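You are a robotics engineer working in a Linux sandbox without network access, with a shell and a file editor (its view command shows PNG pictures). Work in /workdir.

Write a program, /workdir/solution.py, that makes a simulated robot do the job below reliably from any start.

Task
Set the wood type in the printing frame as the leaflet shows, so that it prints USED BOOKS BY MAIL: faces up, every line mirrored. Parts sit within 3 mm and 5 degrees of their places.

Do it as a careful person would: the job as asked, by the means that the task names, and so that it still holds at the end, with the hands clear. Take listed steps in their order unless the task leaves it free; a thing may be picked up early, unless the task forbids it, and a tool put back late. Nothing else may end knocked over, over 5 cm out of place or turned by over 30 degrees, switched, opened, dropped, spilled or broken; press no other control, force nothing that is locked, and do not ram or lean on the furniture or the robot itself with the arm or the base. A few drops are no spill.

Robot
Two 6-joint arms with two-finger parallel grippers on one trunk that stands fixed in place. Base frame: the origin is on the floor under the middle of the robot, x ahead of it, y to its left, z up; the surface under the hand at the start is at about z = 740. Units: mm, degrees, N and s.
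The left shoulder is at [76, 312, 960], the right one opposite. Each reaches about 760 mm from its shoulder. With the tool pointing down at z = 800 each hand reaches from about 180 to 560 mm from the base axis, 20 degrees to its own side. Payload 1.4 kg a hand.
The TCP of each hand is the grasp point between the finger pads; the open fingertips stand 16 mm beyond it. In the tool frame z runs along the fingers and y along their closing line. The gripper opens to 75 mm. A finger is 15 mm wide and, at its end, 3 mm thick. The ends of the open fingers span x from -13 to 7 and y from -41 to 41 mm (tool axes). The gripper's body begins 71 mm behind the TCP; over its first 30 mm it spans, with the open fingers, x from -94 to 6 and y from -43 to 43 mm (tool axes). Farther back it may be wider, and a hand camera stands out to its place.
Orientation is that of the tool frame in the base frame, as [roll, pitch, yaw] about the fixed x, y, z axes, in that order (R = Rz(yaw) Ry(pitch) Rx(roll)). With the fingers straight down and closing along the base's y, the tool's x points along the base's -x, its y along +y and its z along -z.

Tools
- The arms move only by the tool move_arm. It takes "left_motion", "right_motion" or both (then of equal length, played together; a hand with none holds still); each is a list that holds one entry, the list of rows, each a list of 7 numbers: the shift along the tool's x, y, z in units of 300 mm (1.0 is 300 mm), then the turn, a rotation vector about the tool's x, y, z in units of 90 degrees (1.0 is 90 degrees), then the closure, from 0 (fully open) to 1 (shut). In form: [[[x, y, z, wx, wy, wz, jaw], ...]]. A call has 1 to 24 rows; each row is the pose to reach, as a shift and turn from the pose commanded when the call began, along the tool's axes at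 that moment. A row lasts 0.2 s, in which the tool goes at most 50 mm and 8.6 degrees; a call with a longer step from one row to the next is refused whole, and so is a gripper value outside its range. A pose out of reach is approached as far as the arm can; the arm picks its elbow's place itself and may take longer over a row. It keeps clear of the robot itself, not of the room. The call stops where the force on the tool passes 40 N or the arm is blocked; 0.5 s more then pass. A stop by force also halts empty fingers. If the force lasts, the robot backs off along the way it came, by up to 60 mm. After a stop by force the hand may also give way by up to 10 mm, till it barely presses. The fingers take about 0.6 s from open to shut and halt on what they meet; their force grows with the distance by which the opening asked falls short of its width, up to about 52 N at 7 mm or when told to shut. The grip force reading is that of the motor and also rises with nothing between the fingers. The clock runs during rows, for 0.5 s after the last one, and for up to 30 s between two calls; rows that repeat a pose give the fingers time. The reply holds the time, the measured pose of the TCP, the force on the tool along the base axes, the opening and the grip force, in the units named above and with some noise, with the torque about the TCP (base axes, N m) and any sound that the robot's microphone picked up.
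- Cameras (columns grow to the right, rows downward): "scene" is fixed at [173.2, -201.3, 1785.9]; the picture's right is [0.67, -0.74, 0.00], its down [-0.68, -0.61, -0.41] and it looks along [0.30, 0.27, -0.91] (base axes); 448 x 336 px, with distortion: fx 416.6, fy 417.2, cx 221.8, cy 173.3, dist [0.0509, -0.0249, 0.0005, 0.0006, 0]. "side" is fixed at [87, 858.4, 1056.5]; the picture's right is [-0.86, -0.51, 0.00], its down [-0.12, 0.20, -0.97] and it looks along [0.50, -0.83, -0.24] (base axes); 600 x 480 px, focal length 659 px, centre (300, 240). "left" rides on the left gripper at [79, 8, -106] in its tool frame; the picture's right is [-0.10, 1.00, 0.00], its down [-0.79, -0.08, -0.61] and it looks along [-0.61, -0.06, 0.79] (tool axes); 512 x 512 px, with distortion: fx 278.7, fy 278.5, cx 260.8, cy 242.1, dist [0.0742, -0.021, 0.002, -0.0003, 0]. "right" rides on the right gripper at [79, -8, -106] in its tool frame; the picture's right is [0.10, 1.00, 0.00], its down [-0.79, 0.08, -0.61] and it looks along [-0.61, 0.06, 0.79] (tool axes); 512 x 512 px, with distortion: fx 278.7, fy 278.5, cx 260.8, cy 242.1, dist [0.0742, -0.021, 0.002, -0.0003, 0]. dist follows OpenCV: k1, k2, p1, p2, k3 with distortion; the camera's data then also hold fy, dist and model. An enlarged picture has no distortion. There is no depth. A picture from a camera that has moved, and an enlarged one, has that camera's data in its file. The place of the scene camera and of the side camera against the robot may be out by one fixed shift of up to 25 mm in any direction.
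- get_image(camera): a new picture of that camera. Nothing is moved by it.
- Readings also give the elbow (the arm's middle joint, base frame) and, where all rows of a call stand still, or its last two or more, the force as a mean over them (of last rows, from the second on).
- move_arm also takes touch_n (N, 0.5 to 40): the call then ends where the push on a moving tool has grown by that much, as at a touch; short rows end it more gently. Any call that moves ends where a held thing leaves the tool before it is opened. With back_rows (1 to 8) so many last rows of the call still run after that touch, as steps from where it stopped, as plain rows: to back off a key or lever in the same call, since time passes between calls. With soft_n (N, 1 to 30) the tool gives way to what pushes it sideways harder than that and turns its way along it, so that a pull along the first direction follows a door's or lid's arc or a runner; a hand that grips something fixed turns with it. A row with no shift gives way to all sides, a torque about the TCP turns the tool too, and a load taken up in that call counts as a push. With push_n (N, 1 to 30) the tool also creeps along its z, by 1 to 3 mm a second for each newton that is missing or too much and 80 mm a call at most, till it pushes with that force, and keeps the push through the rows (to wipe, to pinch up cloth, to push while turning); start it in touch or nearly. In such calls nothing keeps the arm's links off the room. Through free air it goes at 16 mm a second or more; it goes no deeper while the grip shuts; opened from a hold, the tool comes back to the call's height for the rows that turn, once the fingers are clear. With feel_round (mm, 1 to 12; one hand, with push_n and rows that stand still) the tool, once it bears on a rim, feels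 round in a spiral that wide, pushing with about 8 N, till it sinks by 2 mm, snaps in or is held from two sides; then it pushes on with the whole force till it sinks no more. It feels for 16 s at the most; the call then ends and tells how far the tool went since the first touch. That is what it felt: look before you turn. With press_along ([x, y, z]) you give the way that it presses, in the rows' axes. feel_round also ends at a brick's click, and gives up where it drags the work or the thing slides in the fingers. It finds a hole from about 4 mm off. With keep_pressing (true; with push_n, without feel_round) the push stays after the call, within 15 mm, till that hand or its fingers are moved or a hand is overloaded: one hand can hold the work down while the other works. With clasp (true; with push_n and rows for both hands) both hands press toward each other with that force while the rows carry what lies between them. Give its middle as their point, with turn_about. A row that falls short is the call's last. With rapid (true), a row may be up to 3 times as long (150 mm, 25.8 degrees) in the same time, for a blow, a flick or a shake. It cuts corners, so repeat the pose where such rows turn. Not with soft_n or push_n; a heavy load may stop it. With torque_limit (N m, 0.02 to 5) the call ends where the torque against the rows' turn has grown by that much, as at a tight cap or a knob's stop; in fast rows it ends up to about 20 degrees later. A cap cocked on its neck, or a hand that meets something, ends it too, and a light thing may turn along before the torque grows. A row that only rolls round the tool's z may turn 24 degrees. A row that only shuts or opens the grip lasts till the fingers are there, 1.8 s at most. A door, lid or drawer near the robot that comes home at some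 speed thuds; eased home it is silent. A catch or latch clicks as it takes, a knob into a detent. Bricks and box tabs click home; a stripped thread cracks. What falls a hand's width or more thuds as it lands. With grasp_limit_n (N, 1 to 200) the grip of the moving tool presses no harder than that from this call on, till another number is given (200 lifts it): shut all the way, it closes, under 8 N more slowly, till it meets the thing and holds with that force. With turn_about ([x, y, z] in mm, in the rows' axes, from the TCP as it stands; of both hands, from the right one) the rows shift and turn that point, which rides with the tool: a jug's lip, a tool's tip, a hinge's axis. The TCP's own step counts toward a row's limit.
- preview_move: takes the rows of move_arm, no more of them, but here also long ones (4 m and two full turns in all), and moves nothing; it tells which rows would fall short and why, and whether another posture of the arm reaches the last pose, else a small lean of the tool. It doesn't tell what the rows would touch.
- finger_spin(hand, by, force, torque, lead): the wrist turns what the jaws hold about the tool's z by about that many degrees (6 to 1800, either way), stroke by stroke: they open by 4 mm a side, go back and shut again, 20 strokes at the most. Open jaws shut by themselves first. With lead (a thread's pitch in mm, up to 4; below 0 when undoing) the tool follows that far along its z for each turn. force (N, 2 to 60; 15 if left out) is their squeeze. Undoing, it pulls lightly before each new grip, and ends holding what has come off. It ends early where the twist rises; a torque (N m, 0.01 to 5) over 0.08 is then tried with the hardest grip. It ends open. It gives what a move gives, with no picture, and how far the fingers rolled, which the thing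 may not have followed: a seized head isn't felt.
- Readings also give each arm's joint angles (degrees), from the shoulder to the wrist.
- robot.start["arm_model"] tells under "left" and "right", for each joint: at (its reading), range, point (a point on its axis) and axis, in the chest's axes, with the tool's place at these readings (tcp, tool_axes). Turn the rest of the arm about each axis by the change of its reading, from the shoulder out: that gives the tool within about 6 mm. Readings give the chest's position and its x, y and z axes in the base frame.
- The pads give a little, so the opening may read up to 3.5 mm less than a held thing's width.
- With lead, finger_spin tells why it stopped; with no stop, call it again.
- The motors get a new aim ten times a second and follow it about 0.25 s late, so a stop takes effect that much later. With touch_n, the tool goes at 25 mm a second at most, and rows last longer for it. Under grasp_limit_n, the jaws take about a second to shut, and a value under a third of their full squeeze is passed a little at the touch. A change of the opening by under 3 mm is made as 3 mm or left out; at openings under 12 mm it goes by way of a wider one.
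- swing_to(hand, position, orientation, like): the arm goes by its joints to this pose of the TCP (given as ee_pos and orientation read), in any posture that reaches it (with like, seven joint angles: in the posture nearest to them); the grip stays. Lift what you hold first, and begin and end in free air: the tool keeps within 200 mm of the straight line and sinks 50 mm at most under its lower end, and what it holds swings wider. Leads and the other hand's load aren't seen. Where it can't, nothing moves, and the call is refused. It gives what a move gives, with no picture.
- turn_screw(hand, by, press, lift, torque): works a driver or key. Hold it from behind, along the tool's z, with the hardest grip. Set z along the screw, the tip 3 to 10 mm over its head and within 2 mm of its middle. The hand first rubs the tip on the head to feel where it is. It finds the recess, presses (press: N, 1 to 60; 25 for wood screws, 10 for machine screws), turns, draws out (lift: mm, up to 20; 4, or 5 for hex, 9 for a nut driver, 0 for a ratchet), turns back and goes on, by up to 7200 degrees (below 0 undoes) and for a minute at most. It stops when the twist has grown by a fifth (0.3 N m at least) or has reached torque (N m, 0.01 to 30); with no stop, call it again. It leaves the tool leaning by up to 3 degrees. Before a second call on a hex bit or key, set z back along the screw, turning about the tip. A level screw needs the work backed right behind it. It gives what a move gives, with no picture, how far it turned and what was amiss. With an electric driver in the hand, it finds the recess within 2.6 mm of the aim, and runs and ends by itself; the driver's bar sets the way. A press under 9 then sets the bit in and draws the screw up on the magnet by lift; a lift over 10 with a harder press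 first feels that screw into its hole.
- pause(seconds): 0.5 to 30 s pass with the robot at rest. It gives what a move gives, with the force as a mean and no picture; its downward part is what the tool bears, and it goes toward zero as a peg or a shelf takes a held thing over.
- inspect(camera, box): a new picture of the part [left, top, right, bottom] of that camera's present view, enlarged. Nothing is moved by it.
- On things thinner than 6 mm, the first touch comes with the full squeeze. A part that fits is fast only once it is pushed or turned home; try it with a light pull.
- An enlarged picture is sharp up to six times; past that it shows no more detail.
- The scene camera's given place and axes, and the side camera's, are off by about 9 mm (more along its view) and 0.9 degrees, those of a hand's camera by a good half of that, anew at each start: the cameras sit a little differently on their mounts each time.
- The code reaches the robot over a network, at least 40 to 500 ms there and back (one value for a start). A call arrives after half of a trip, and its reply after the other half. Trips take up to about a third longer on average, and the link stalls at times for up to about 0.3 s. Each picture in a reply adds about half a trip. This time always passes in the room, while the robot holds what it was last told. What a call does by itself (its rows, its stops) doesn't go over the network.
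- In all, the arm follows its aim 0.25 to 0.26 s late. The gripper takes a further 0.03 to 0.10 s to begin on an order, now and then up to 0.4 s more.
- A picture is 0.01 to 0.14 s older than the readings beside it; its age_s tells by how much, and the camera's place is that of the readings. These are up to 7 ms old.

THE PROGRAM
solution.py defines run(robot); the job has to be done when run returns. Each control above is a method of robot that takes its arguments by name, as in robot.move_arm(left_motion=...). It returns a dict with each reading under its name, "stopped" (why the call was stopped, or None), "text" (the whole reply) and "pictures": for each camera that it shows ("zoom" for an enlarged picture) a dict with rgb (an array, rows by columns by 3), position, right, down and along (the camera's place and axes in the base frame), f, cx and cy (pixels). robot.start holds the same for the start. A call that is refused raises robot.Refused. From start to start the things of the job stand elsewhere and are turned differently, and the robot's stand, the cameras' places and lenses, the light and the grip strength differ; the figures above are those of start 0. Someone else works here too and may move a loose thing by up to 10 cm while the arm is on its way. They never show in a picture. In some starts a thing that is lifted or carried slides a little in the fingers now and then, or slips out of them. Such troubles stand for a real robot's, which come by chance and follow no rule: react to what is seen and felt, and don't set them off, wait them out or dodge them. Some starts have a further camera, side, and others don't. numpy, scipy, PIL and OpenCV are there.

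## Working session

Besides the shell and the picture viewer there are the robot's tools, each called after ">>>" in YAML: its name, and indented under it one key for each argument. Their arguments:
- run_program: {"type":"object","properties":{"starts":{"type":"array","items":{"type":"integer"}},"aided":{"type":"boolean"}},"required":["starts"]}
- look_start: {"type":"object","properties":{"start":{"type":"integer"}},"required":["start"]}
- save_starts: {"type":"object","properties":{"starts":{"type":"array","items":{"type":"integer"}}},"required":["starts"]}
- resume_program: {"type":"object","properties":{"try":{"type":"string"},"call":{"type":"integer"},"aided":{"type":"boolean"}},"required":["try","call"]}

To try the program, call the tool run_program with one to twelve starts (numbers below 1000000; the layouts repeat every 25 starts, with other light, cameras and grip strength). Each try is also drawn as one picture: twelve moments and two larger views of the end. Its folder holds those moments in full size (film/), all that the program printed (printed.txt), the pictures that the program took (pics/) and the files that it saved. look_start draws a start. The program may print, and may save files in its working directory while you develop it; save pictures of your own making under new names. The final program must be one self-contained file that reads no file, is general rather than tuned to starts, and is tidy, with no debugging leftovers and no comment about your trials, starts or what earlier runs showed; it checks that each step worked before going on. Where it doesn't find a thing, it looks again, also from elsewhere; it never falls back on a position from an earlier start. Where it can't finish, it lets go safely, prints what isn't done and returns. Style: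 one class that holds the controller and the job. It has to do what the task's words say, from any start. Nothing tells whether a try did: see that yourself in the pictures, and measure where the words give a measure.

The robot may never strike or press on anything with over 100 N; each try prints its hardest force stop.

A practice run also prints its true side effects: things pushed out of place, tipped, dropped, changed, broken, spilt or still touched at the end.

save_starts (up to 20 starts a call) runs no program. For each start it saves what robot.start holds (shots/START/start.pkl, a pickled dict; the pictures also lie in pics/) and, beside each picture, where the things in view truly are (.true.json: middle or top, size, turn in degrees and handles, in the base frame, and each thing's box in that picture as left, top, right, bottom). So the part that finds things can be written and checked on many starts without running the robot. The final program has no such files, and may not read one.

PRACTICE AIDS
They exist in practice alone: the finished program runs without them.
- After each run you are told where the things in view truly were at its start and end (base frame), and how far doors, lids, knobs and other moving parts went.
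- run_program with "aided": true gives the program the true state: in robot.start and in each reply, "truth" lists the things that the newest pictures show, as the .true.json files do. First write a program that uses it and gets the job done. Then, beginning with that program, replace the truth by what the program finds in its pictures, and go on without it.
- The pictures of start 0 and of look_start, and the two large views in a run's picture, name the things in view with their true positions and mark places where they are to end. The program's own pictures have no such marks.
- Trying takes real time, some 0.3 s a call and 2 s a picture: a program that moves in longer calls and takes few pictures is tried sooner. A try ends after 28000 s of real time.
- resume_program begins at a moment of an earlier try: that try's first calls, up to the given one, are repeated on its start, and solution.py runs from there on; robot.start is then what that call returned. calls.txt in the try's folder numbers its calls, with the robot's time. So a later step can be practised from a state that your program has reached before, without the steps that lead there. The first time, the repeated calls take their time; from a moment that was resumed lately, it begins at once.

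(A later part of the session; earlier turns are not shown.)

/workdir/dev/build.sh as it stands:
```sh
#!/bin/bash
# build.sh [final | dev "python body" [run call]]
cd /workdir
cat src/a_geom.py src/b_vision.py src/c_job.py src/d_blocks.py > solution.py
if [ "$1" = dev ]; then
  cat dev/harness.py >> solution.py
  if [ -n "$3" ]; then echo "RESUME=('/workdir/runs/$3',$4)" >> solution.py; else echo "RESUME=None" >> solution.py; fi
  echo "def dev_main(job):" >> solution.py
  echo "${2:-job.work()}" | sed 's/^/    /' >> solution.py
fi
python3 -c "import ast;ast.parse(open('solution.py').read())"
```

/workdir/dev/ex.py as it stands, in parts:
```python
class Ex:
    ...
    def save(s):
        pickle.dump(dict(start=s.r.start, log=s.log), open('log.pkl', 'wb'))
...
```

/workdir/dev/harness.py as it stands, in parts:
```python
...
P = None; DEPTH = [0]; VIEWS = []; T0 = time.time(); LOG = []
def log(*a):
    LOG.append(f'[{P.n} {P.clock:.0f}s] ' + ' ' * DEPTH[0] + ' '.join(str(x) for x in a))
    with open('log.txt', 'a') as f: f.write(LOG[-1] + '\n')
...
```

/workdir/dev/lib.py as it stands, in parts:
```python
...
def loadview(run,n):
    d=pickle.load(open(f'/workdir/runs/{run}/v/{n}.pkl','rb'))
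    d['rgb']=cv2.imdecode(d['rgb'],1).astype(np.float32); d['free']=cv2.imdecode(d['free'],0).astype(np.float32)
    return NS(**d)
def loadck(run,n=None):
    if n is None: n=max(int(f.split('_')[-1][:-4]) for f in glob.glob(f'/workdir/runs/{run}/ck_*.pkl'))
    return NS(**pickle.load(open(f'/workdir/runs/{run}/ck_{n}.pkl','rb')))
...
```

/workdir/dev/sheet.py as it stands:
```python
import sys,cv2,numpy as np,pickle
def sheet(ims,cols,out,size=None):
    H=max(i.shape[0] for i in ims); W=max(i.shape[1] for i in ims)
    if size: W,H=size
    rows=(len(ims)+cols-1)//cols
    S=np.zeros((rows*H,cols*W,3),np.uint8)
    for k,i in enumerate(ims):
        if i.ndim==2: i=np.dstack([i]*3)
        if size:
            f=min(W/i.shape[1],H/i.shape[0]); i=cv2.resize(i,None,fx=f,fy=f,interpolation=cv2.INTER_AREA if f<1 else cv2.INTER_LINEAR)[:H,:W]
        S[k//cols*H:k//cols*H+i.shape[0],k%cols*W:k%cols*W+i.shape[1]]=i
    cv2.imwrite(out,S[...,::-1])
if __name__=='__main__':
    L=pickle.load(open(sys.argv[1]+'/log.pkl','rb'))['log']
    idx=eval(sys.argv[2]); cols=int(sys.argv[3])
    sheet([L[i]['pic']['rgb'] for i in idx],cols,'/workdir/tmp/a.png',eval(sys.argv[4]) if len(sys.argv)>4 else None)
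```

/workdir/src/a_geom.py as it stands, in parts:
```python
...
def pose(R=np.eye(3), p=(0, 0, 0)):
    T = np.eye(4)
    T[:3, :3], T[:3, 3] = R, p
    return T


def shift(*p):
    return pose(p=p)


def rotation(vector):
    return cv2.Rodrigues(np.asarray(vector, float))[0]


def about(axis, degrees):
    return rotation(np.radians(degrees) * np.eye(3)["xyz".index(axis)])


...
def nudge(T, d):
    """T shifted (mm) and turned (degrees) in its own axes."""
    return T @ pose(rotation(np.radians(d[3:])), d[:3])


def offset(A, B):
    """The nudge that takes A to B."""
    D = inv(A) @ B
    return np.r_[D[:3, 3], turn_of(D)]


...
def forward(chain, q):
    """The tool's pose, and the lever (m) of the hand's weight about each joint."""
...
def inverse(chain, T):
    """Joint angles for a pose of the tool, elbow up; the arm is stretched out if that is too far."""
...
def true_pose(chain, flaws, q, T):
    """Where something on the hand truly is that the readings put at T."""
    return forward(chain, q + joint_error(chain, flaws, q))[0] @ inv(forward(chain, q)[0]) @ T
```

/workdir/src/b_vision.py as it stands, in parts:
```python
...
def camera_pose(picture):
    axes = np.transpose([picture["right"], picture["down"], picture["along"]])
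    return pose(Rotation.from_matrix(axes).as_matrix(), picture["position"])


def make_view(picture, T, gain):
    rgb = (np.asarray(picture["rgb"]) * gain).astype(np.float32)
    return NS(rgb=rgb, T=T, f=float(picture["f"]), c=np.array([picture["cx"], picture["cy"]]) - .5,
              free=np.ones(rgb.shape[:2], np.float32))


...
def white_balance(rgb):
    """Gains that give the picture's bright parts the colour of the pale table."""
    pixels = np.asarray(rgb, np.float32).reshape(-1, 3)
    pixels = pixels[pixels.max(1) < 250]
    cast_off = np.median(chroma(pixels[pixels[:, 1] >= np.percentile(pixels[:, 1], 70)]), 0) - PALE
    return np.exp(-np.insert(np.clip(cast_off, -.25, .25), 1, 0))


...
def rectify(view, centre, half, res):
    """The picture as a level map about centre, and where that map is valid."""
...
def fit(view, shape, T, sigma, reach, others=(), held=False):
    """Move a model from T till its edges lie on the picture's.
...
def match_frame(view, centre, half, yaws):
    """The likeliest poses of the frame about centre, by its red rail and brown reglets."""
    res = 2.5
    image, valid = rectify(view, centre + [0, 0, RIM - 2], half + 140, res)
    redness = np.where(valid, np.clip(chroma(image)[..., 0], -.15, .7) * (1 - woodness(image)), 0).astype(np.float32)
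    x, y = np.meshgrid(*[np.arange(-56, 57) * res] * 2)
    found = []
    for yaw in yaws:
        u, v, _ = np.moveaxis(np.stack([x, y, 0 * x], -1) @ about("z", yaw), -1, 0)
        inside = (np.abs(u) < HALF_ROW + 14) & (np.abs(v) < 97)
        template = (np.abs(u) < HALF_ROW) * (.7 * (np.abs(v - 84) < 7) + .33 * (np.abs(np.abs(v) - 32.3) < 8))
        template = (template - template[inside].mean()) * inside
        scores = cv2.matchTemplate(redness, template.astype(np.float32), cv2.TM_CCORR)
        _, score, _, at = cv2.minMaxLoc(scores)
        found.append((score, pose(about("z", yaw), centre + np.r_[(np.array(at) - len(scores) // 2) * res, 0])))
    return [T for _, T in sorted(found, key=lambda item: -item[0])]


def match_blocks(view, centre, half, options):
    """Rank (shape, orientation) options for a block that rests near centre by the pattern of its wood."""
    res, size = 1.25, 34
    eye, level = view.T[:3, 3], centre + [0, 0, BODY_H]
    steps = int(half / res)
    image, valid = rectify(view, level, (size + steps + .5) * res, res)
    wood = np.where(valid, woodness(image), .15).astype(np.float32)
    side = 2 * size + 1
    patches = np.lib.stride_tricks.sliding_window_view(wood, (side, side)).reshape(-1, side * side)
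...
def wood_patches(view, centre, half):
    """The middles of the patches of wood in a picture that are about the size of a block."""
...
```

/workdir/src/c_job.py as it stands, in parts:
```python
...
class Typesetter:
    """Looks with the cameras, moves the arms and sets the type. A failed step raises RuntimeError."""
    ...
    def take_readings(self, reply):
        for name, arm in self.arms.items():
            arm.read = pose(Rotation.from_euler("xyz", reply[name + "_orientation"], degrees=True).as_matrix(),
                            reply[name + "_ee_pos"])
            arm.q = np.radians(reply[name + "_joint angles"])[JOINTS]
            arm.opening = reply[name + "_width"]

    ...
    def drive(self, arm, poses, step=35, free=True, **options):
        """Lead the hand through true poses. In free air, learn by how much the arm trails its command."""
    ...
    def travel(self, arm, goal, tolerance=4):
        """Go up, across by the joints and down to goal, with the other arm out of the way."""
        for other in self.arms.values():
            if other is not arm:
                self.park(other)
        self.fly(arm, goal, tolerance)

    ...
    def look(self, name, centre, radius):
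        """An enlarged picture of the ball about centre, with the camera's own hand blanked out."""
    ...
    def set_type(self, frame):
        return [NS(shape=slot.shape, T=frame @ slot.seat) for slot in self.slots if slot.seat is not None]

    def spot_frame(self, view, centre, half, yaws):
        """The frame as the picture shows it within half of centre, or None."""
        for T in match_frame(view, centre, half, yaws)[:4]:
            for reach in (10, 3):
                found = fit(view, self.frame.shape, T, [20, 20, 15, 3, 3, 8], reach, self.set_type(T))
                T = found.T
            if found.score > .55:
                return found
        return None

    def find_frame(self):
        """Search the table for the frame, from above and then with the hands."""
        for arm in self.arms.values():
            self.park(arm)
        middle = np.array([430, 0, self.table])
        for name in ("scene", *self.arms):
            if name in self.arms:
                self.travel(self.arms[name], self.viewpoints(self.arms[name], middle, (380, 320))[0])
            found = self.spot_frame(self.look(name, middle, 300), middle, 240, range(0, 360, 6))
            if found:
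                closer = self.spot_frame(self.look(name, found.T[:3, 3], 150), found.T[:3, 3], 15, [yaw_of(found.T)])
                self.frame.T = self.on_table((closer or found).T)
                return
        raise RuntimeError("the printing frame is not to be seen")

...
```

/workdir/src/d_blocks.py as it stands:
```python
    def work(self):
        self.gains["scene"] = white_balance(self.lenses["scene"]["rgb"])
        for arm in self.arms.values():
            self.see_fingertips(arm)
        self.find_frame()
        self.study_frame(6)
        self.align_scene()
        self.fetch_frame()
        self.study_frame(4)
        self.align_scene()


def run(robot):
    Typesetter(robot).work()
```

```bash
cd /workdir && python3 - <<'EOF'
import re
p='src/c_job.py'; s=open(p).read()
old=s[s.index('    def spot_frame('):s.index('    def find_frame(')]
new='''    def spot_frame(self, view, centre, half, yaws):
        """The frame as the picture shows it within half of centre, or None."""
        def settle(T, reaches):
            for reach in reaches:
                found = fit(view, self.frame.shape, T, [20, 20, 15, 3, 3, 8], reach, self.set_type(T))
                T = found.T
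            return found

        for T in match_frame(view, centre, half, yaws)[:5]:
            found = settle(T, (10, 3))
            if found.score > .5:
                along = [settle(found.T @ shift(slip, 0, 0), (5, 2)) for slip in (-14, 14)]
                found = max([found, *along], key=lambda body: body.score)
            if found.score > .65:
                return found
        return None

'''
s=s.replace(old,new); open(p,'w').write(s)
p='src/b_vision.py'; s=open(p).read()
old=s[s.index('        scores = cv2.matchTemplate(redness'):s.index('def match_blocks')]
new='''        scores = cv2.matchTemplate(redness, template.astype(np.float32), cv2.TM_CCORR)
        for row, column in np.argwhere(scores >= cv2.dilate(scores, np.ones((17, 17)))):
            place = centre + np.r_[(np.array([column, row]) - len(scores) // 2) * res, 0]
            found.append((scores[row, column], pose(about("z", yaw), place)))
    distinct = []
    for _, T in sorted(found, key=lambda item: -item[0])[:60]:
        if all(norm(offset(T, other) * [.5, 1, 1, 2, 2, 2]) > 25 for other in distinct):
            distinct.append(T)
    return distinct


'''
s=s.replace(old,new); open(p,'w').write(s)
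EOF
cat > tmp/body.py <<'EOF'
self=job
arm=self.arms['right']
F0=self.frame.T=pose(about('z',114),[520,99,740])
Q=np.array([47,40,68,45,100,70.])
fk=lambda q: forward(arm.chain,np.radians(q))[0]
def see(tag):
    view=self.look('right',F0[:3,3],175); f=self.spot_frame(view,F0[:3,3],70,[110,114,118])
    if not f: return print(tag,'none')
    tcp=F0@inv(inv(view.T)@f.T)@inv(nudge(arm.eye,arm.mount)); rd=view.read@inv(arm.eye)
    q=inverse(arm.chain,rd)
    print(tag,'q-Q',np.degrees(q)-Q,'dq',np.degrees(inverse(arm.chain,tcp)-q),round(f.score,2),P.last['right_wrist_force'])
def go(qs,n):
    path=[]; last=np.degrees(inverse(arm.chain,arm.command))
    for q in qs:
        path+=[fk(last+(q-last)*(k+1)/n) for k in range(n)]; last=q
    self.drive(arm,path,45,free=False)
self.travel(arm,fk(Q),20); arm.lead*=0; see('a')
for j in range(5):
    for sg in (1,-1):
        go([Q+sg*8*np.eye(6)[j],Q],4); see(f'J{j+1} {sg:+d}')
for sg in (1,-1):
    go([Q+sg*25*np.array([0,-.7,1,-.3,0,0]),Q],10); see(f'slow {sg:+d}')
for sg in (1,-1,1,-1):
    go([Q+sg*25*np.array([0,-.7,1,-.3,0,0]),Q],2); see(f'fast {sg:+d}')
EOF
dev/build.sh dev "$(cat tmp/body.py)" 010_start1 15
```

```text
(no output)
```

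>>> resume_program:
  try: "runs/010_start1"
  call: 15

```text
start 1: the program ran to its end; ended at 84 s after 37 calls; force stops 0; side effects: none; picture: runs/013_start1/film.png
truly, at the start (base frame, mm): printing frame middle [520.0, 99.0, 749.0], turned 114.0 degrees; star block middle [635.0, 370.0, 756.0], turned -89.0 degrees; letter u block middle [536.0, 348.0, 756.0], turned 88.0 degrees; letter s block middle [475.0, 298.0, 756.0], turned -90.0 degrees; letter e block middle [555.0, 442.0, 756.0], turned -88.0 degrees; letter d block middle [475.0, -210.0, 756.0], turned -88.0 degrees; star block middle [635.0, -138.0, 756.0], turned -89.0 degrees; large letter b block middle [475.0, 442.0, 756.0], turned -87.0 degrees; large letter o block middle [555.0, -138.0, 756.0], turned -94.0 degrees; large letter o block middle [555.0, 298.0, 756.0], turned -95.0 degrees; large letter k block middle [475.0, -282.0, 756.0], turned -86.0 degrees; large letter s block middle [635.0, 442.0, 756.0], turned -89.0 degrees; letter b block middle [475.0, 370.0, 756.0], turned -87.0 degrees; letter y block middle [475.0, -138.0, 756.0], turned -92.0 degrees; blank block middle [555.0, -210.0, 754.0], turned -89.0 degrees; letter m block middle [635.0, 298.0, 756.0], turned -93.0 degrees
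truly, at the end (base frame, mm): printing frame middle [520.0, 99.0, 749.0], turned 114.0 degrees; star block middle [635.0, 370.0, 756.0], turned -89.0 degrees; letter u block middle [536.0, 348.0, 756.0], turned 88.0 degrees; letter s block middle [475.0, 298.0, 756.0], turned -90.0 degrees; letter e block middle [555.0, 442.0, 756.0], turned -88.0 degrees; letter d block middle [475.0, -210.0, 756.0], turned -88.0 degrees; star block middle [635.0, -138.0, 756.0], turned -89.0 degrees; large letter b block middle [475.0, 442.0, 756.0], turned -87.0 degrees; large letter o block middle [555.0, -138.0, 756.0], turned -94.0 degrees; large letter o block middle [555.0, 298.0, 756.0], turned -95.0 degrees; large letter k block middle [475.0, -282.0, 756.0], turned -86.0 degrees; large letter s block middle [635.0, 442.0, 756.0], turned -89.0 degrees; letter b block middle [475.0, 370.0, 756.0], turned -87.0 degrees; letter y block middle [475.0, -138.0, 756.0], turned -92.0 degrees; blank block middle [555.0, -210.0, 754.0], turned -89.0 degrees; letter m block middle [635.0, 298.0, 756.0], turned -93.0 degrees
a q-Q [ 0.1 -0.   0.7 -0.7 -0.1  0.1] dq [ 2.1 -2.5  4.1 -4.4  2.8  4.2] 0.94 [0.0, -0.3, 0.5]
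J1 +1 q-Q [ 0.1  0.3 -0.2 -0.   0.1 -0. ] dq [ 2.1 -2.4  4.  -4.4  2.9  4.2] 0.94 [0.0, 1.3, -0.5]
J1 -1 q-Q [-0.  -0.2  0.4 -0.4 -0.1 -0.2] dq [ 2.1 -2.3  3.5 -4.   2.9  4.3] 0.95 [-0.3, -0.4, 0.0]
J2 +1 q-Q [-0.1 -0.1  0.5 -0.4 -0.2 -0.1] dq [ 2.1 -2.3  3.8 -4.2  2.9  4.3] 0.96 [2.0, 2.2, 0.8]
J2 -1 q-Q [ 0.1 -0.4  0.5 -0.3  0.  -0.2] dq [ 2.  -2.4  3.9 -4.4  2.9  4.2] 0.95 [-0.2, -0.5, 0.1]
J3 +1 q-Q [ 0.1  0.1 -0.2 -0.  -0.   0. ] dq [ 2.1 -2.3  3.5 -3.9  2.9  4.3] 0.96 [-0.8, -1.0, -0.8]
J3 -1 q-Q [ 0.  -0.2  0.4 -0.4  0.1 -0.1] dq [ 2.1 -2.3  3.7 -4.1  2.9  4.2] 0.96 [-0.2, 0.5, -0.5]
J4 +1 q-Q [ 0.   0.1  0.1 -0.1 -0.1 -0.1] dq [ 2.2 -2.3  3.6 -4.   3.   4.3] 0.94 [-0.4, -0.2, -0.7]
J4 -1 q-Q [ 0.   0.  -0.1 -0.1  0.  -0.1] dq [ 2.1 -2.5  4.1 -4.4  2.9  4.2] 0.95 [-0.8, -1.8, -0.3]
J5 +1 q-Q [ 0.2  0.1 -0.1  0.   0.4 -0. ] dq [ 1.9 -2.5  4.  -4.4  2.9  4.2] 0.94 [-0.6, 0.2, 0.4]
J5 -1 q-Q [ 0.   0.1  0.2 -0.2 -0.2 -0.1] dq [ 2.1 -2.3  3.8 -4.2  2.8  4.2] 0.95 [0.5, 0.3, -1.7]
slow +1 q-Q [-0.  -0.2  0.4 -0.5 -0.1 -0.2] dq [ 2.2 -2.3  3.6 -4.   2.9  4.3] 0.95 [-1.0, -0.3, -0.3]
slow -1 q-Q [ 0.   0.2  0.1 -0.1 -0.1 -0.3] dq [ 2.1 -2.4  4.  -4.4  2.9  4.3] 0.95 [0.4, 1.0, -0.1]
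fast +1 q-Q [ 0.  -0.1  0.3 -0.4 -0.1 -0.3] dq [ 2.1 -2.3  3.5 -4.   2.9  4.3] 0.95 [-1.1, -0.3, 0.1]
fast -1 q-Q [-0.   0.2  0.2 -0.5 -0.1 -0.3] dq [ 2.2 -2.2  3.6 -4.   3.   4.3] 0.93 [1.3, 1.5, 0.7]
fast +1 q-Q [ 0.  -0.3  0.5 -0.4 -0.1 -0.2] dq [ 2.1 -2.3  3.6 -4.1  2.9  4.2] 0.96 [-1.9, -0.6, 0.0]
fast -1 q-Q [-0.1  0.3 -0.2 -0.2 -0.1 -0.3] dq [ 2.2 -2.3  3.7 -4.2  2.9  4.3] 0.95 [1.2, 0.3, -0.3]
real 36 s; calls 52 ; mishaps 0
```

```bash
cd /workdir && ls runs/012_start1/v; python3 - <<'EOF'
exec(open('/workdir/dev/lib.py').read())
np.set_printoptions(precision=1,suppress=True,linewidth=200)
J=loadck('010_start1'); arm=J.arms['right']; arm.mount=loadck('010_start1',15).arms['right'].mount
F=pose(about('z',114),[520,99,740])
from PIL import Image
ims=[]
for run,ns in (('010_start1',[36,38]),('012_start1',sorted(int(f.split('/')[-1][:-4]) for f in glob.glob('/workdir/runs/012_start1/v/*')))):
  for n in ns:
    v=loadview(run,n); M=inv(v.T)@v.fits[-1][3]
    tcp=F@inv(M)@inv(nudge(arm.eye,arm.mount)); rd=v.read@inv(arm.eye); q=inverse(arm.chain,rd)
    print(run[:3],n,'read q',np.degrees(q),'true q',np.degrees(inverse(arm.chain,tcp)),round(v.f),v.c,v.rgb.shape[:2])
EOF
grep drive runs/012_start1/log.txt | cut -c1-200; tail -n 5 runs/012_start1/calls.txt | cut -c1-300
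```

```text
18.pkl
20.pkl
21.pkl
23.pkl
25.pkl
26.pkl
28.pkl
30.pkl
32.pkl
010 36 read q [ 48.6  69.6  21.5  77.3  91.3 -92.9] true q [ 50.1  60.3  37.9  65.1  92.8 -89. ] 291 [259.7 270. ] (512, 512)
010 38 read q [ 62.4  32.8  94.6  25.2 117.2 -80.1] true q [ 64.6  31.3  98.3  23.2 119.3 -75.6] 347 [258.4 321.8] (512, 512)
012 18 read q [  34.1   21.4  106.6   20.1   70.4 -105.9] true q [  35.6   18.3  110.    16.2   72.5 -102.1] 339 [271.2 314.1] (512, 512)
012 20 read q [ 49.   67.   26.3  78.2  91.  -93.5] true q [ 50.6  60.   39.8  68.6  92.4 -89.6] 291 [259.7 270. ] (512, 512)
012 21 read q [ 49.   67.   26.5  78.1  91.  -93.5] true q [ 50.6  60.1  39.7  68.7  92.3 -89.6] 291 [259.7 270. ] (512, 512)
012 23 read q [ 49.   67.   26.4  78.2  91.  -93.5] true q [ 50.6  59.9  40.   68.5  92.4 -89.6] 291 [259.7 270. ] (512, 512)
012 25 read q [ 61.6  33.3  94.6  25.  116.7 -80. ] true q [ 63.8  31.8  96.1  22.9 118.7 -75.6] 348 [276.2 322.5] (512, 512)
012 26 read q [ 61.6  33.3  94.6  25.  116.7 -80. ] true q [ 63.8  31.8  96.1  22.9 118.7 -75.6] 348 [276.2 322.5] (512, 512)
012 28 read q [ 61.6  33.3  94.6  25.  116.7 -80. ] true q [ 63.8  31.8  96.   22.8 118.7 -75.6] 349 [272.3 323.2] (512, 512)
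012 30 read q [ 49.1  67.5  24.3  79.3  91.6 -92.7] true q [ 50.4  59.7  37.1  69.1  92.7 -88.9] 291 [259.7 270. ] (512, 512)
012 32 read q [ 61.9  33.4  94.6  24.1 117.1 -80.3] true q [ 64.1  32.   95.9  22.1 119.2 -75.9] 349 [262.5 324. ] (512, 512)
[17 25s] drive right 24 <[452.1 -15.  901.6] ty145.8 t37.2> miss [-0.1  0.5 -0.9] [-0.1  0.  -0.2] lead [ 0.   0.4  0.6  0.2 -0.   0.1] F [-1.3, -0.7, -0.4] w 60.1
[19 28s] drive right 7 <[455.8  83.8 873.8] ty141.9 t9.1> miss [-1.   0.1 -0.8] [-0.2  0.2  0.5] lead [ 1.1  0.3  1.3  0.3 -0.2 -0.4] F [0.7, 2.0, 0.2] w 60.1
[24 35s] drive right 7 <[385.6  69.1 893.8] ty135.4 t37.5> miss [ 0.8 -1.4 -2.8] [ 0.1  0.3 -0.2] lead [ 0.3  1.7  4.1  0.3 -0.5 -0.2] F [0.4, -0.4, -0.2] w 60.1
[29 42s] drive right 1 <[455.8  83.8 873.8] ty141.9 t9.1> miss [-2.  -2.2  1.7] [-0.6  0.1 -0.3] lead [ 2.3  3.9  2.4  0.9 -0.6  0.1] F [-1.7, -1.6, 0.8] w 60.1
[31 46s] drive right 1 <[385.6  69.1 893.8] ty135.4 t37.5> miss [2.1 3.4 1. ] [ 0.8 -0.6  0.2] lead [ 0.2  0.5  1.3  0.1 -0.  -0.1] F [0.9, 1.9, 0.1] w 60.1
28 39.4 s inspect
29 42.4 s move_arm
30 42.7 s inspect
31 45.6 s move_arm
32 46.0 s inspect
```

```bash
cd /workdir && cat > dev/t10.py <<'EOF'
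exec(open('/workdir/dev/lib.py').read())
exec(open('/workdir/src/c_job.py').read())
import re
J=loadck('011_start1'); job=Typesetter.__new__(Typesetter); vars(job).update(vars(J))
F=pose(about('z',114),[520,99,740])
ALL={'left':[],'right':[]}
for run in ('010_start1','011_start1','012_start1','013_start1'):
  for line in open(f'/workdir/runs/{run}/log.txt'):
    m=re.match(r'\[(\d+) .*look (left|right) .* 175 f',line)
    if not m: continue
    v=loadview(run,m[1]); arm=J.arms[m[2]]
    f=job.spot_frame(v,F[:3,3],70,range(98,131,4))
    if f: ALL[m[2]].append(NS(M=inv(v.T)@f.T,read=v.read,q=inverse(arm.chain,v.read@inv(arm.eye)),n=run[:3]+':'+m[1],score=f.score))
    else: print('none',run,m[1])
pickle.dump(ALL,open('/workdir/tmp/all1.pkl','wb'))
EOF
time python3 dev/t10.py
cat > dev/t11.py <<'EOF'
exec(open('/workdir/dev/lib.py').read())
J=loadck('011_start1'); ALL=pickle.load(open('/workdir/tmp/all1.pkl','rb'))
F=pose(about('z',114),[520,99,740])
for h in ('right','left'):
  arm=J.arms[h]; S=[s for s in ALL[h] if not s.n.startswith('013') ]
  pre=[(forward(arm.chain,s.q)) for s in S]
  for name,mask in dict(base=[1]*15+[0]*16, baseshift=[1]*18+[0]*13, basepose=[1]*21+[0]*10, all=[1]*31).items():
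    mask=np.array(mask,bool)
    def res(y):
        x=np.zeros(31); x[mask]=y
        out=[x[:9]/[2,3,3,3,3,3,5,5,5],(x[9:15]-arm.mount)/[2,2,2,.6,.6,.6],x[15:21]/[20,20,20,2,2,2],x[21:27]/.05,x[27:30]/10,x[30:]/.03]
        r=[]
        B=shift(*arm.chain.points[0])@pose(rotation(np.radians(x[18:21])),x[15:18])@shift(*-arm.chain.points[0])
        for s,(T,lev) in zip(S,pre):
            dq=np.radians(x[:6]+np.r_[0,x[6:9],0,0]*lev)+x[21:27]*(s.q-np.radians([30,40,70,40,90,0]))
            cam=nudge(forward(arm.chain,s.q+dq)[0]@shift(*x[27:30])@inv(T)@s.read,x[9:15])
            M=s.M.copy(); M[2,3]*=1+x[30]
            r.append(offset(F,B@cam@M)/[1,1,1,.25,.25,.25])
        return np.concatenate(out+r)
    sol=least_squares(res,np.zeros(mask.sum()),loss='soft_l1',max_nfev=15); sol=least_squares(res,sol.x,loss='cauchy',f_scale=1.5,max_nfev=15)
    x=np.zeros(31); x[mask]=sol.x
    r=sol.fun[31:].reshape(-1,6)*[1,1,1,.25,.25,.25]
    print(h,name,'cost',round(sol.cost,1),'mad',np.median(abs(r),0)*1.48); print('   flaws',x[:9],'mount',x[9:15],'extra',x[15:][mask[15:]])
    if name=='basepose':
        for s,e in zip(S,r):
            if norm(e[:3])>4: print('      ',s.n,np.degrees(s.q).round(0),e.round(1),round(s.score,2))
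EOF
time python3 dev/t11.py
```

```text
none 011_start1 40
right base cost 382.5 mad [1.67 3.95 1.55 0.72 0.46 0.16]
   flaws [ 1.36 -1.23  2.65 -4.28  1.69  3.54  1.92 -1.94 -3.4 ] mount [ 2.05  6.82  4.95 -0.06 -0.26 -0.37] extra []
right baseshift cost 257.4 mad [1.4  0.44 0.55 0.15 0.19 0.12]
   flaws [-0.27  0.7  -0.18 -3.33  1.13  2.23  0.35 -2.01  4.08] mount [ 2.74  1.13 11.26 -0.08 -0.03 -0.4 ] extra [-19.18   3.07   2.76]
right basepose cost 254.5 mad [1.38 0.5  0.45 0.17 0.14 0.13]
   flaws [-0.13  0.06 -0.   -3.39  1.14  2.21  0.44 -2.13  4.49] mount [ 2.76  0.33 12.11 -0.06 -0.03 -0.4 ] extra [-19.62   2.84   3.98  -0.31   0.39  -0.13]
       010:36 [ 49.  70.  22.  77.  91. -93.] [-5.   9.1 -9.9  1.8  0.7 -0. ] 0.85
       010:38 [ 62.  33.  95.  25. 117. -80.] [ 12.7 -13.9  16.8  -1.8  -1.6  -0.1] 0.95
       010:69 [ 48.  70.  21.  81.  91. -94.] [ -7.1  12.9 -14.5   2.4   1.1  -0.1] 0.83
       010:71 [ 62.  35.  90.  32. 117. -81.] [ 13.1 -15.   17.5  -1.9  -1.7  -0.1] 0.96
       010:102 [ 48.  71.  20.  81.  91. -94.] [ -7.   12.4 -14.    2.5   1.   -0.1] 0.83
       010:104 [ 62.  36.  89.  32. 117. -81.] [  9.8 -10.5  12.5  -1.4  -1.2  -0.1] 0.96
       011:26 [ 66.  44.  83.  30. 123. -54.] [-0.5  5.3  3.4  1.3 -0.2  0.2] 0.97
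       011:30 [ 52.  49.  74.  28.  97. -80.] [13.1  0.2 -0.3  0.1 -0.  -0.1] 0.83
       011:42 [ 49.  52.  61.  30. 102.  -5.] [ 11.  -18.9  23.7  -2.7  -1.7   0.5] 0.94
       011:46 [ 49.  71.  16.  71.  96. -12.] [ -7.4  12.7 -14.1   2.3   0.8   0.1] 0.95
       011:48 [ 39.  49.  48.  62.  82. -26.] [  6.8 -17.4  19.1  -2.5  -0.7   0.1] 0.9
       012:30 [ 49.  67.  24.  79.  92. -93.] [ -4.1   9.8 -10.7   1.7   0.7   0.1] 0.96
right all cost 248.3 mad [1.14 0.56 0.38 0.15 0.15 0.1 ]
   flaws [-0.15  0.63  0.1  -3.31  1.13  2.09  0.02 -1.29  3.12] mount [ 2.14 -0.9  14.25 -0.12 -0.09 -0.31] extra [-18.85   3.77   3.02   0.14  -0.14  -0.15  -0.    -0.    -0.01  -0.01  -0.01   0.    -1.95   1.1    0.77  -0.01]
left base cost 53.8 mad [0.59 1.1  0.76 0.21 0.17 0.18]
   flaws [-0.07 -0.65  0.55 -0.62  0.13  1.46  0.96  0.31 -2.16] mount [ 1.33  6.16 -3.21 -0.14  0.15 -0.46] extra []
left baseshift cost 45.5 mad [0.78 0.83 0.77 0.19 0.14 0.15]
   flaws [ 0.36 -1.27  0.62 -0.22  0.22  1.8   1.85 -1.08  0.37] mount [ 1.51  6.47 -3.31 -0.11  0.18 -0.49] extra [ 1.17  3.27 -3.25]
left basepose cost 41.9 mad [0.68 0.83 0.58 0.19 0.14 0.16]
   flaws [ 0.29 -1.6   0.62 -0.28  0.05  2.02  1.89 -0.49  0.1 ] mount [ 1.81  6.51 -3.22 -0.08  0.23 -0.53] extra [ 2.17  4.82 -3.04  0.36  0.07 -0.29]
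left all cost 33.7 mad [0.56 0.7  0.34 0.19 0.14 0.1 ]
   flaws [ 0.37 -1.38  0.8  -0.38  0.02  2.22  0.34  1.39 -1.36] mount [ 1.45  5.57 -1.62 -0.05  0.18 -0.48] extra [ 3.88  4.92 -1.13  0.39 -0.05 -0.37  0.01  0.01  0.   -0.   -0.   -0.   -0.29  0.76  1.98 -0.01]
real	0m41.072s
user	0m40.690s
sys	0m0.170s

real	0m32.756s
user	0m35.103s
sys	0m0.059s
```

```bash
cd /workdir && cat > tmp/body.py <<'EOF'
self=job
arm=self.arms['right']
F0=self.frame.T=pose(about('z',114),[520,99,740])
A=np.array([34,21,107,20,70,-106.]);B=np.array([49,70,20,77,91,-93.]);C=np.array([62,33,95,25,117,-80.])
fl=np.array([-0.27,0.7,-0.18,-3.33,1.13,2.23,0.35,-2.01,4.08]); mount=np.array([2.74,1.13,11.26,-0.08,-0.03,-0.4])
fk=lambda q: forward(arm.chain,np.radians(q))[0]
def see(tag):
    view=self.look('right',F0[:3,3],175); f=self.spot_frame(view,F0[:3,3],70,[110,114,118])
    if not f: return print(tag,'none')
    rd=view.read@inv(arm.eye); q=inverse(arm.chain,rd)
    cam=shift(-19.2,3.1,2.8)@nudge(true_pose(arm.chain,fl,q,view.read),mount)
    print(tag,np.degrees(arm.q),offset(F0,cam@inv(view.T)@f.T),round(f.score,2),P.last['right_wrist_force'])
def go(qs,n):
    path=[]; last=np.degrees(inverse(arm.chain,arm.command))
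    for q in qs:
        path+=[fk(last+(q-last)*(k+1)/n) for k in range(n)]; last=q
    self.drive(arm,path,48,free=False)
def rest(): self.take_readings(self.robot.pause(seconds=2))
self.travel(arm,fk(A),20); arm.lead*=0; see('A')
go([B],6); see('B fast'); see('again'); rest(); see('rest'); go([B+[0,-1,2,-1,0,0]],2); see('small')
go([C],6); see('C fast'); see('again'); rest(); see('rest'); go([C+[0,-1,2,-1,0,0]],2); see('small')
go([B],19); see('B slow'); go([C],19); see('C slow')
go([B+[0,-10,20,-10,0,0]],4); see('B40 fast'); go([C],4); see('C fast')
EOF
dev/build.sh dev "$(cat tmp/body.py)" 010_start1 15
```

```text
(no output)
```

>>> resume_program:
  try: "runs/010_start1"
  call: 15

```text
start 1: the program ran to its end; ended at 62 s after 25 calls; force stops 0; side effects: none; picture: runs/014_start1/film.png
truly, at the start (base frame, mm): printing frame middle [520.0, 99.0, 749.0], turned 114.0 degrees; star block middle [635.0, 370.0, 756.0], turned -89.0 degrees; letter u block middle [536.0, 348.0, 756.0], turned 88.0 degrees; letter s block middle [475.0, 298.0, 756.0], turned -90.0 degrees; letter e block middle [555.0, 442.0, 756.0], turned -88.0 degrees; letter d block middle [475.0, -210.0, 756.0], turned -88.0 degrees; star block middle [635.0, -138.0, 756.0], turned -89.0 degrees; large letter b block middle [475.0, 442.0, 756.0], turned -87.0 degrees; large letter o block middle [555.0, -138.0, 756.0], turned -94.0 degrees; large letter o block middle [555.0, 298.0, 756.0], turned -95.0 degrees; large letter k block middle [475.0, -282.0, 756.0], turned -86.0 degrees; large letter s block middle [635.0, 442.0, 756.0], turned -89.0 degrees; letter b block middle [475.0, 370.0, 756.0], turned -87.0 degrees; letter y block middle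 [475.0, -138.0, 756.0], turned -92.0 degrees; blank block middle [555.0, -210.0, 754.0], turned -89.0 degrees; letter m block middle [635.0, 298.0, 756.0], turned -93.0 degrees
truly, at the end (base frame, mm): printing frame middle [520.0, 99.0, 749.0], turned 114.0 degrees; star block middle [635.0, 370.0, 756.0], turned -89.0 degrees; letter u block middle [536.0, 348.0, 756.0], turned 88.0 degrees; letter s block middle [475.0, 298.0, 756.0], turned -90.0 degrees; letter e block middle [555.0, 442.0, 756.0], turned -88.0 degrees; letter d block middle [475.0, -210.0, 756.0], turned -88.0 degrees; star block middle [635.0, -138.0, 756.0], turned -89.0 degrees; large letter b block middle [475.0, 442.0, 756.0], turned -87.0 degrees; large letter o block middle [555.0, -138.0, 756.0], turned -94.0 degrees; large letter o block middle [555.0, 298.0, 756.0], turned -95.0 degrees; large letter k block middle [475.0, -282.0, 756.0], turned -86.0 degrees; large letter s block middle [635.0, 442.0, 756.0], turned -89.0 degrees; letter b block middle [475.0, 370.0, 756.0], turned -87.0 degrees; letter y block middle [475.0, -138.0, 756.0], turned -92.0 degrees; blank block middle [555.0, -210.0, 754.0], turned -89.0 degrees; letter m block middle [635.0, 298.0, 756.0], turned -93.0 degrees
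A [  34.1   21.1  107.    20.    70.2 -105.8] [ 0.5  0.  -0.2  0.  -0.1  0.1] 0.88 [-1.3, -0.7, -0.4]
B fast none
again [ 49.   70.1  21.6  77.4  90.8 -93.2] [-0.2 -1.8  1.2  0.1 -0.  -0.1] 0.9 [1.6, 1.4, -0.4]
rest [ 49.   69.4  21.9  76.4  90.8 -93.2] [ 0.  -2.1  1.5  0.  -0.  -0.1] 0.9 [1.3, 0.7, 0.1]
small [ 49.   68.4  23.7  75.1  90.8 -93.2] [-0.4 -2.2  1.3  0.1  0.1 -0.1] 0.89 [-0.4, -1.1, -0.1]
C fast [ 61.9  32.9  95.7  24.6 116.6 -80.1] [ 16.1 -18.6  22.6  -2.5  -1.8  -0.2] 0.93 [0.0, 0.0, -0.8]
again [ 61.9  32.9  95.7  24.6 116.6 -80.1] [ 0.6  0.3  0.1 -0.1  0.1 -0.2] 0.97 [0.0, 0.0, -0.8]
rest [ 61.9  32.8  95.5  24.6 116.6 -80.1] [ 0.6  0.3 -0.  -0.1  0.2 -0.2] 0.97 [-0.6, 0.0, -0.9]
small [ 61.9  32.1  97.1  24.2 116.6 -80.1] [ 1.2  0.2 -0.3 -0.1  0.1 -0.1] 0.95 [0.5, -0.2, -0.8]
B slow [ 49.   69.5  21.4  76.8  91.1 -92.9] [-3.2  3.6 -4.9  1.   0.4 -0.1] 0.88 [1.4, 1.6, 0.5]
C slow [ 61.8  32.8  95.5  24.6 116.6 -80.5] [ 2.7  0.8  0.  -0.1  0.2  0. ] 0.96 [-0.8, 1.0, 0.8]
B40 fast [ 49.   58.9  41.8  66.1  91.4 -92.8] [ 1.5  0.5 -0.1  0.   0.2  0.1] 0.95 [0.7, 0.4, 0.4]
C fast [ 62.1  33.   95.1  24.6 117.  -80.1] [ 0.9  0.1 -0.1 -0.1  0.1 -0.1] 0.96 [1.5, 1.5, 0.8]
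real 25 s; calls 40 ; mishaps 0
```

```bash
cd /workdir && cat > dev/t12.py <<'EOF'
exec(open('/workdir/dev/lib.py').read())
import json
from PIL import Image
ims=[]
for k in range(12):
    s=pickle.load(open(f'/workdir/shots/{k}/start.pkl','rb')); p=s['pictures']['scene']
    K=np.array([[p['f'],0,p['cx']],[0,p['fy'],p['cy']],[0,0,1]])
    rgb=cv2.undistort(np.asarray(p['rgb']),K,np.array(p['dist'],float))
    v=make_view(dict(p,rgb=rgb),camera_pose(p),white_balance(rgb))
    c=np.array([430,0,740.])
    ps=wood_patches(v,c,600)
    im,valid=rectify(v,c+[0,0,16],600,2.5); im=np.clip(im,0,255).astype(np.uint8)
    for q in ps: cv2.circle(im,tuple(((q-c)[:2]/2.5+240).astype(int).tolist()),9,(255,0,255),1)
    ims.append(np.ascontiguousarray(im.transpose(1,0,2)[::-1,::-1][100:380]))
    print(k,len(ps),np.round(p['position']),'side' in s['pictures'])
Image.fromarray(np.vstack([np.hstack(ims[i:i+3]) for i in range(0,12,3)])).save('/workdir/tmp/a.png')
EOF
python3 dev/t12.py
```

```text
0 42 [ 173. -201. 1786.] True
1 37 [ 110.  -42. 1788.] True
2 31 [ 193.   50. 1805.] True
3 33 [ 196.  241. 1777.] True
4 40 [ 193.   66. 1806.] True
5 32 [ 559.   -3. 1848.] True
6 40 [ 257.   -5. 1824.] True
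7 33 [ 228.   81. 1813.] True
8 32 [ 195.  202. 1780.] True
9 39 [ 142.  -48. 1785.] True
10 36 [ 268.    3. 1824.] True
11 36 [ 256.  -30. 1828.] True
```

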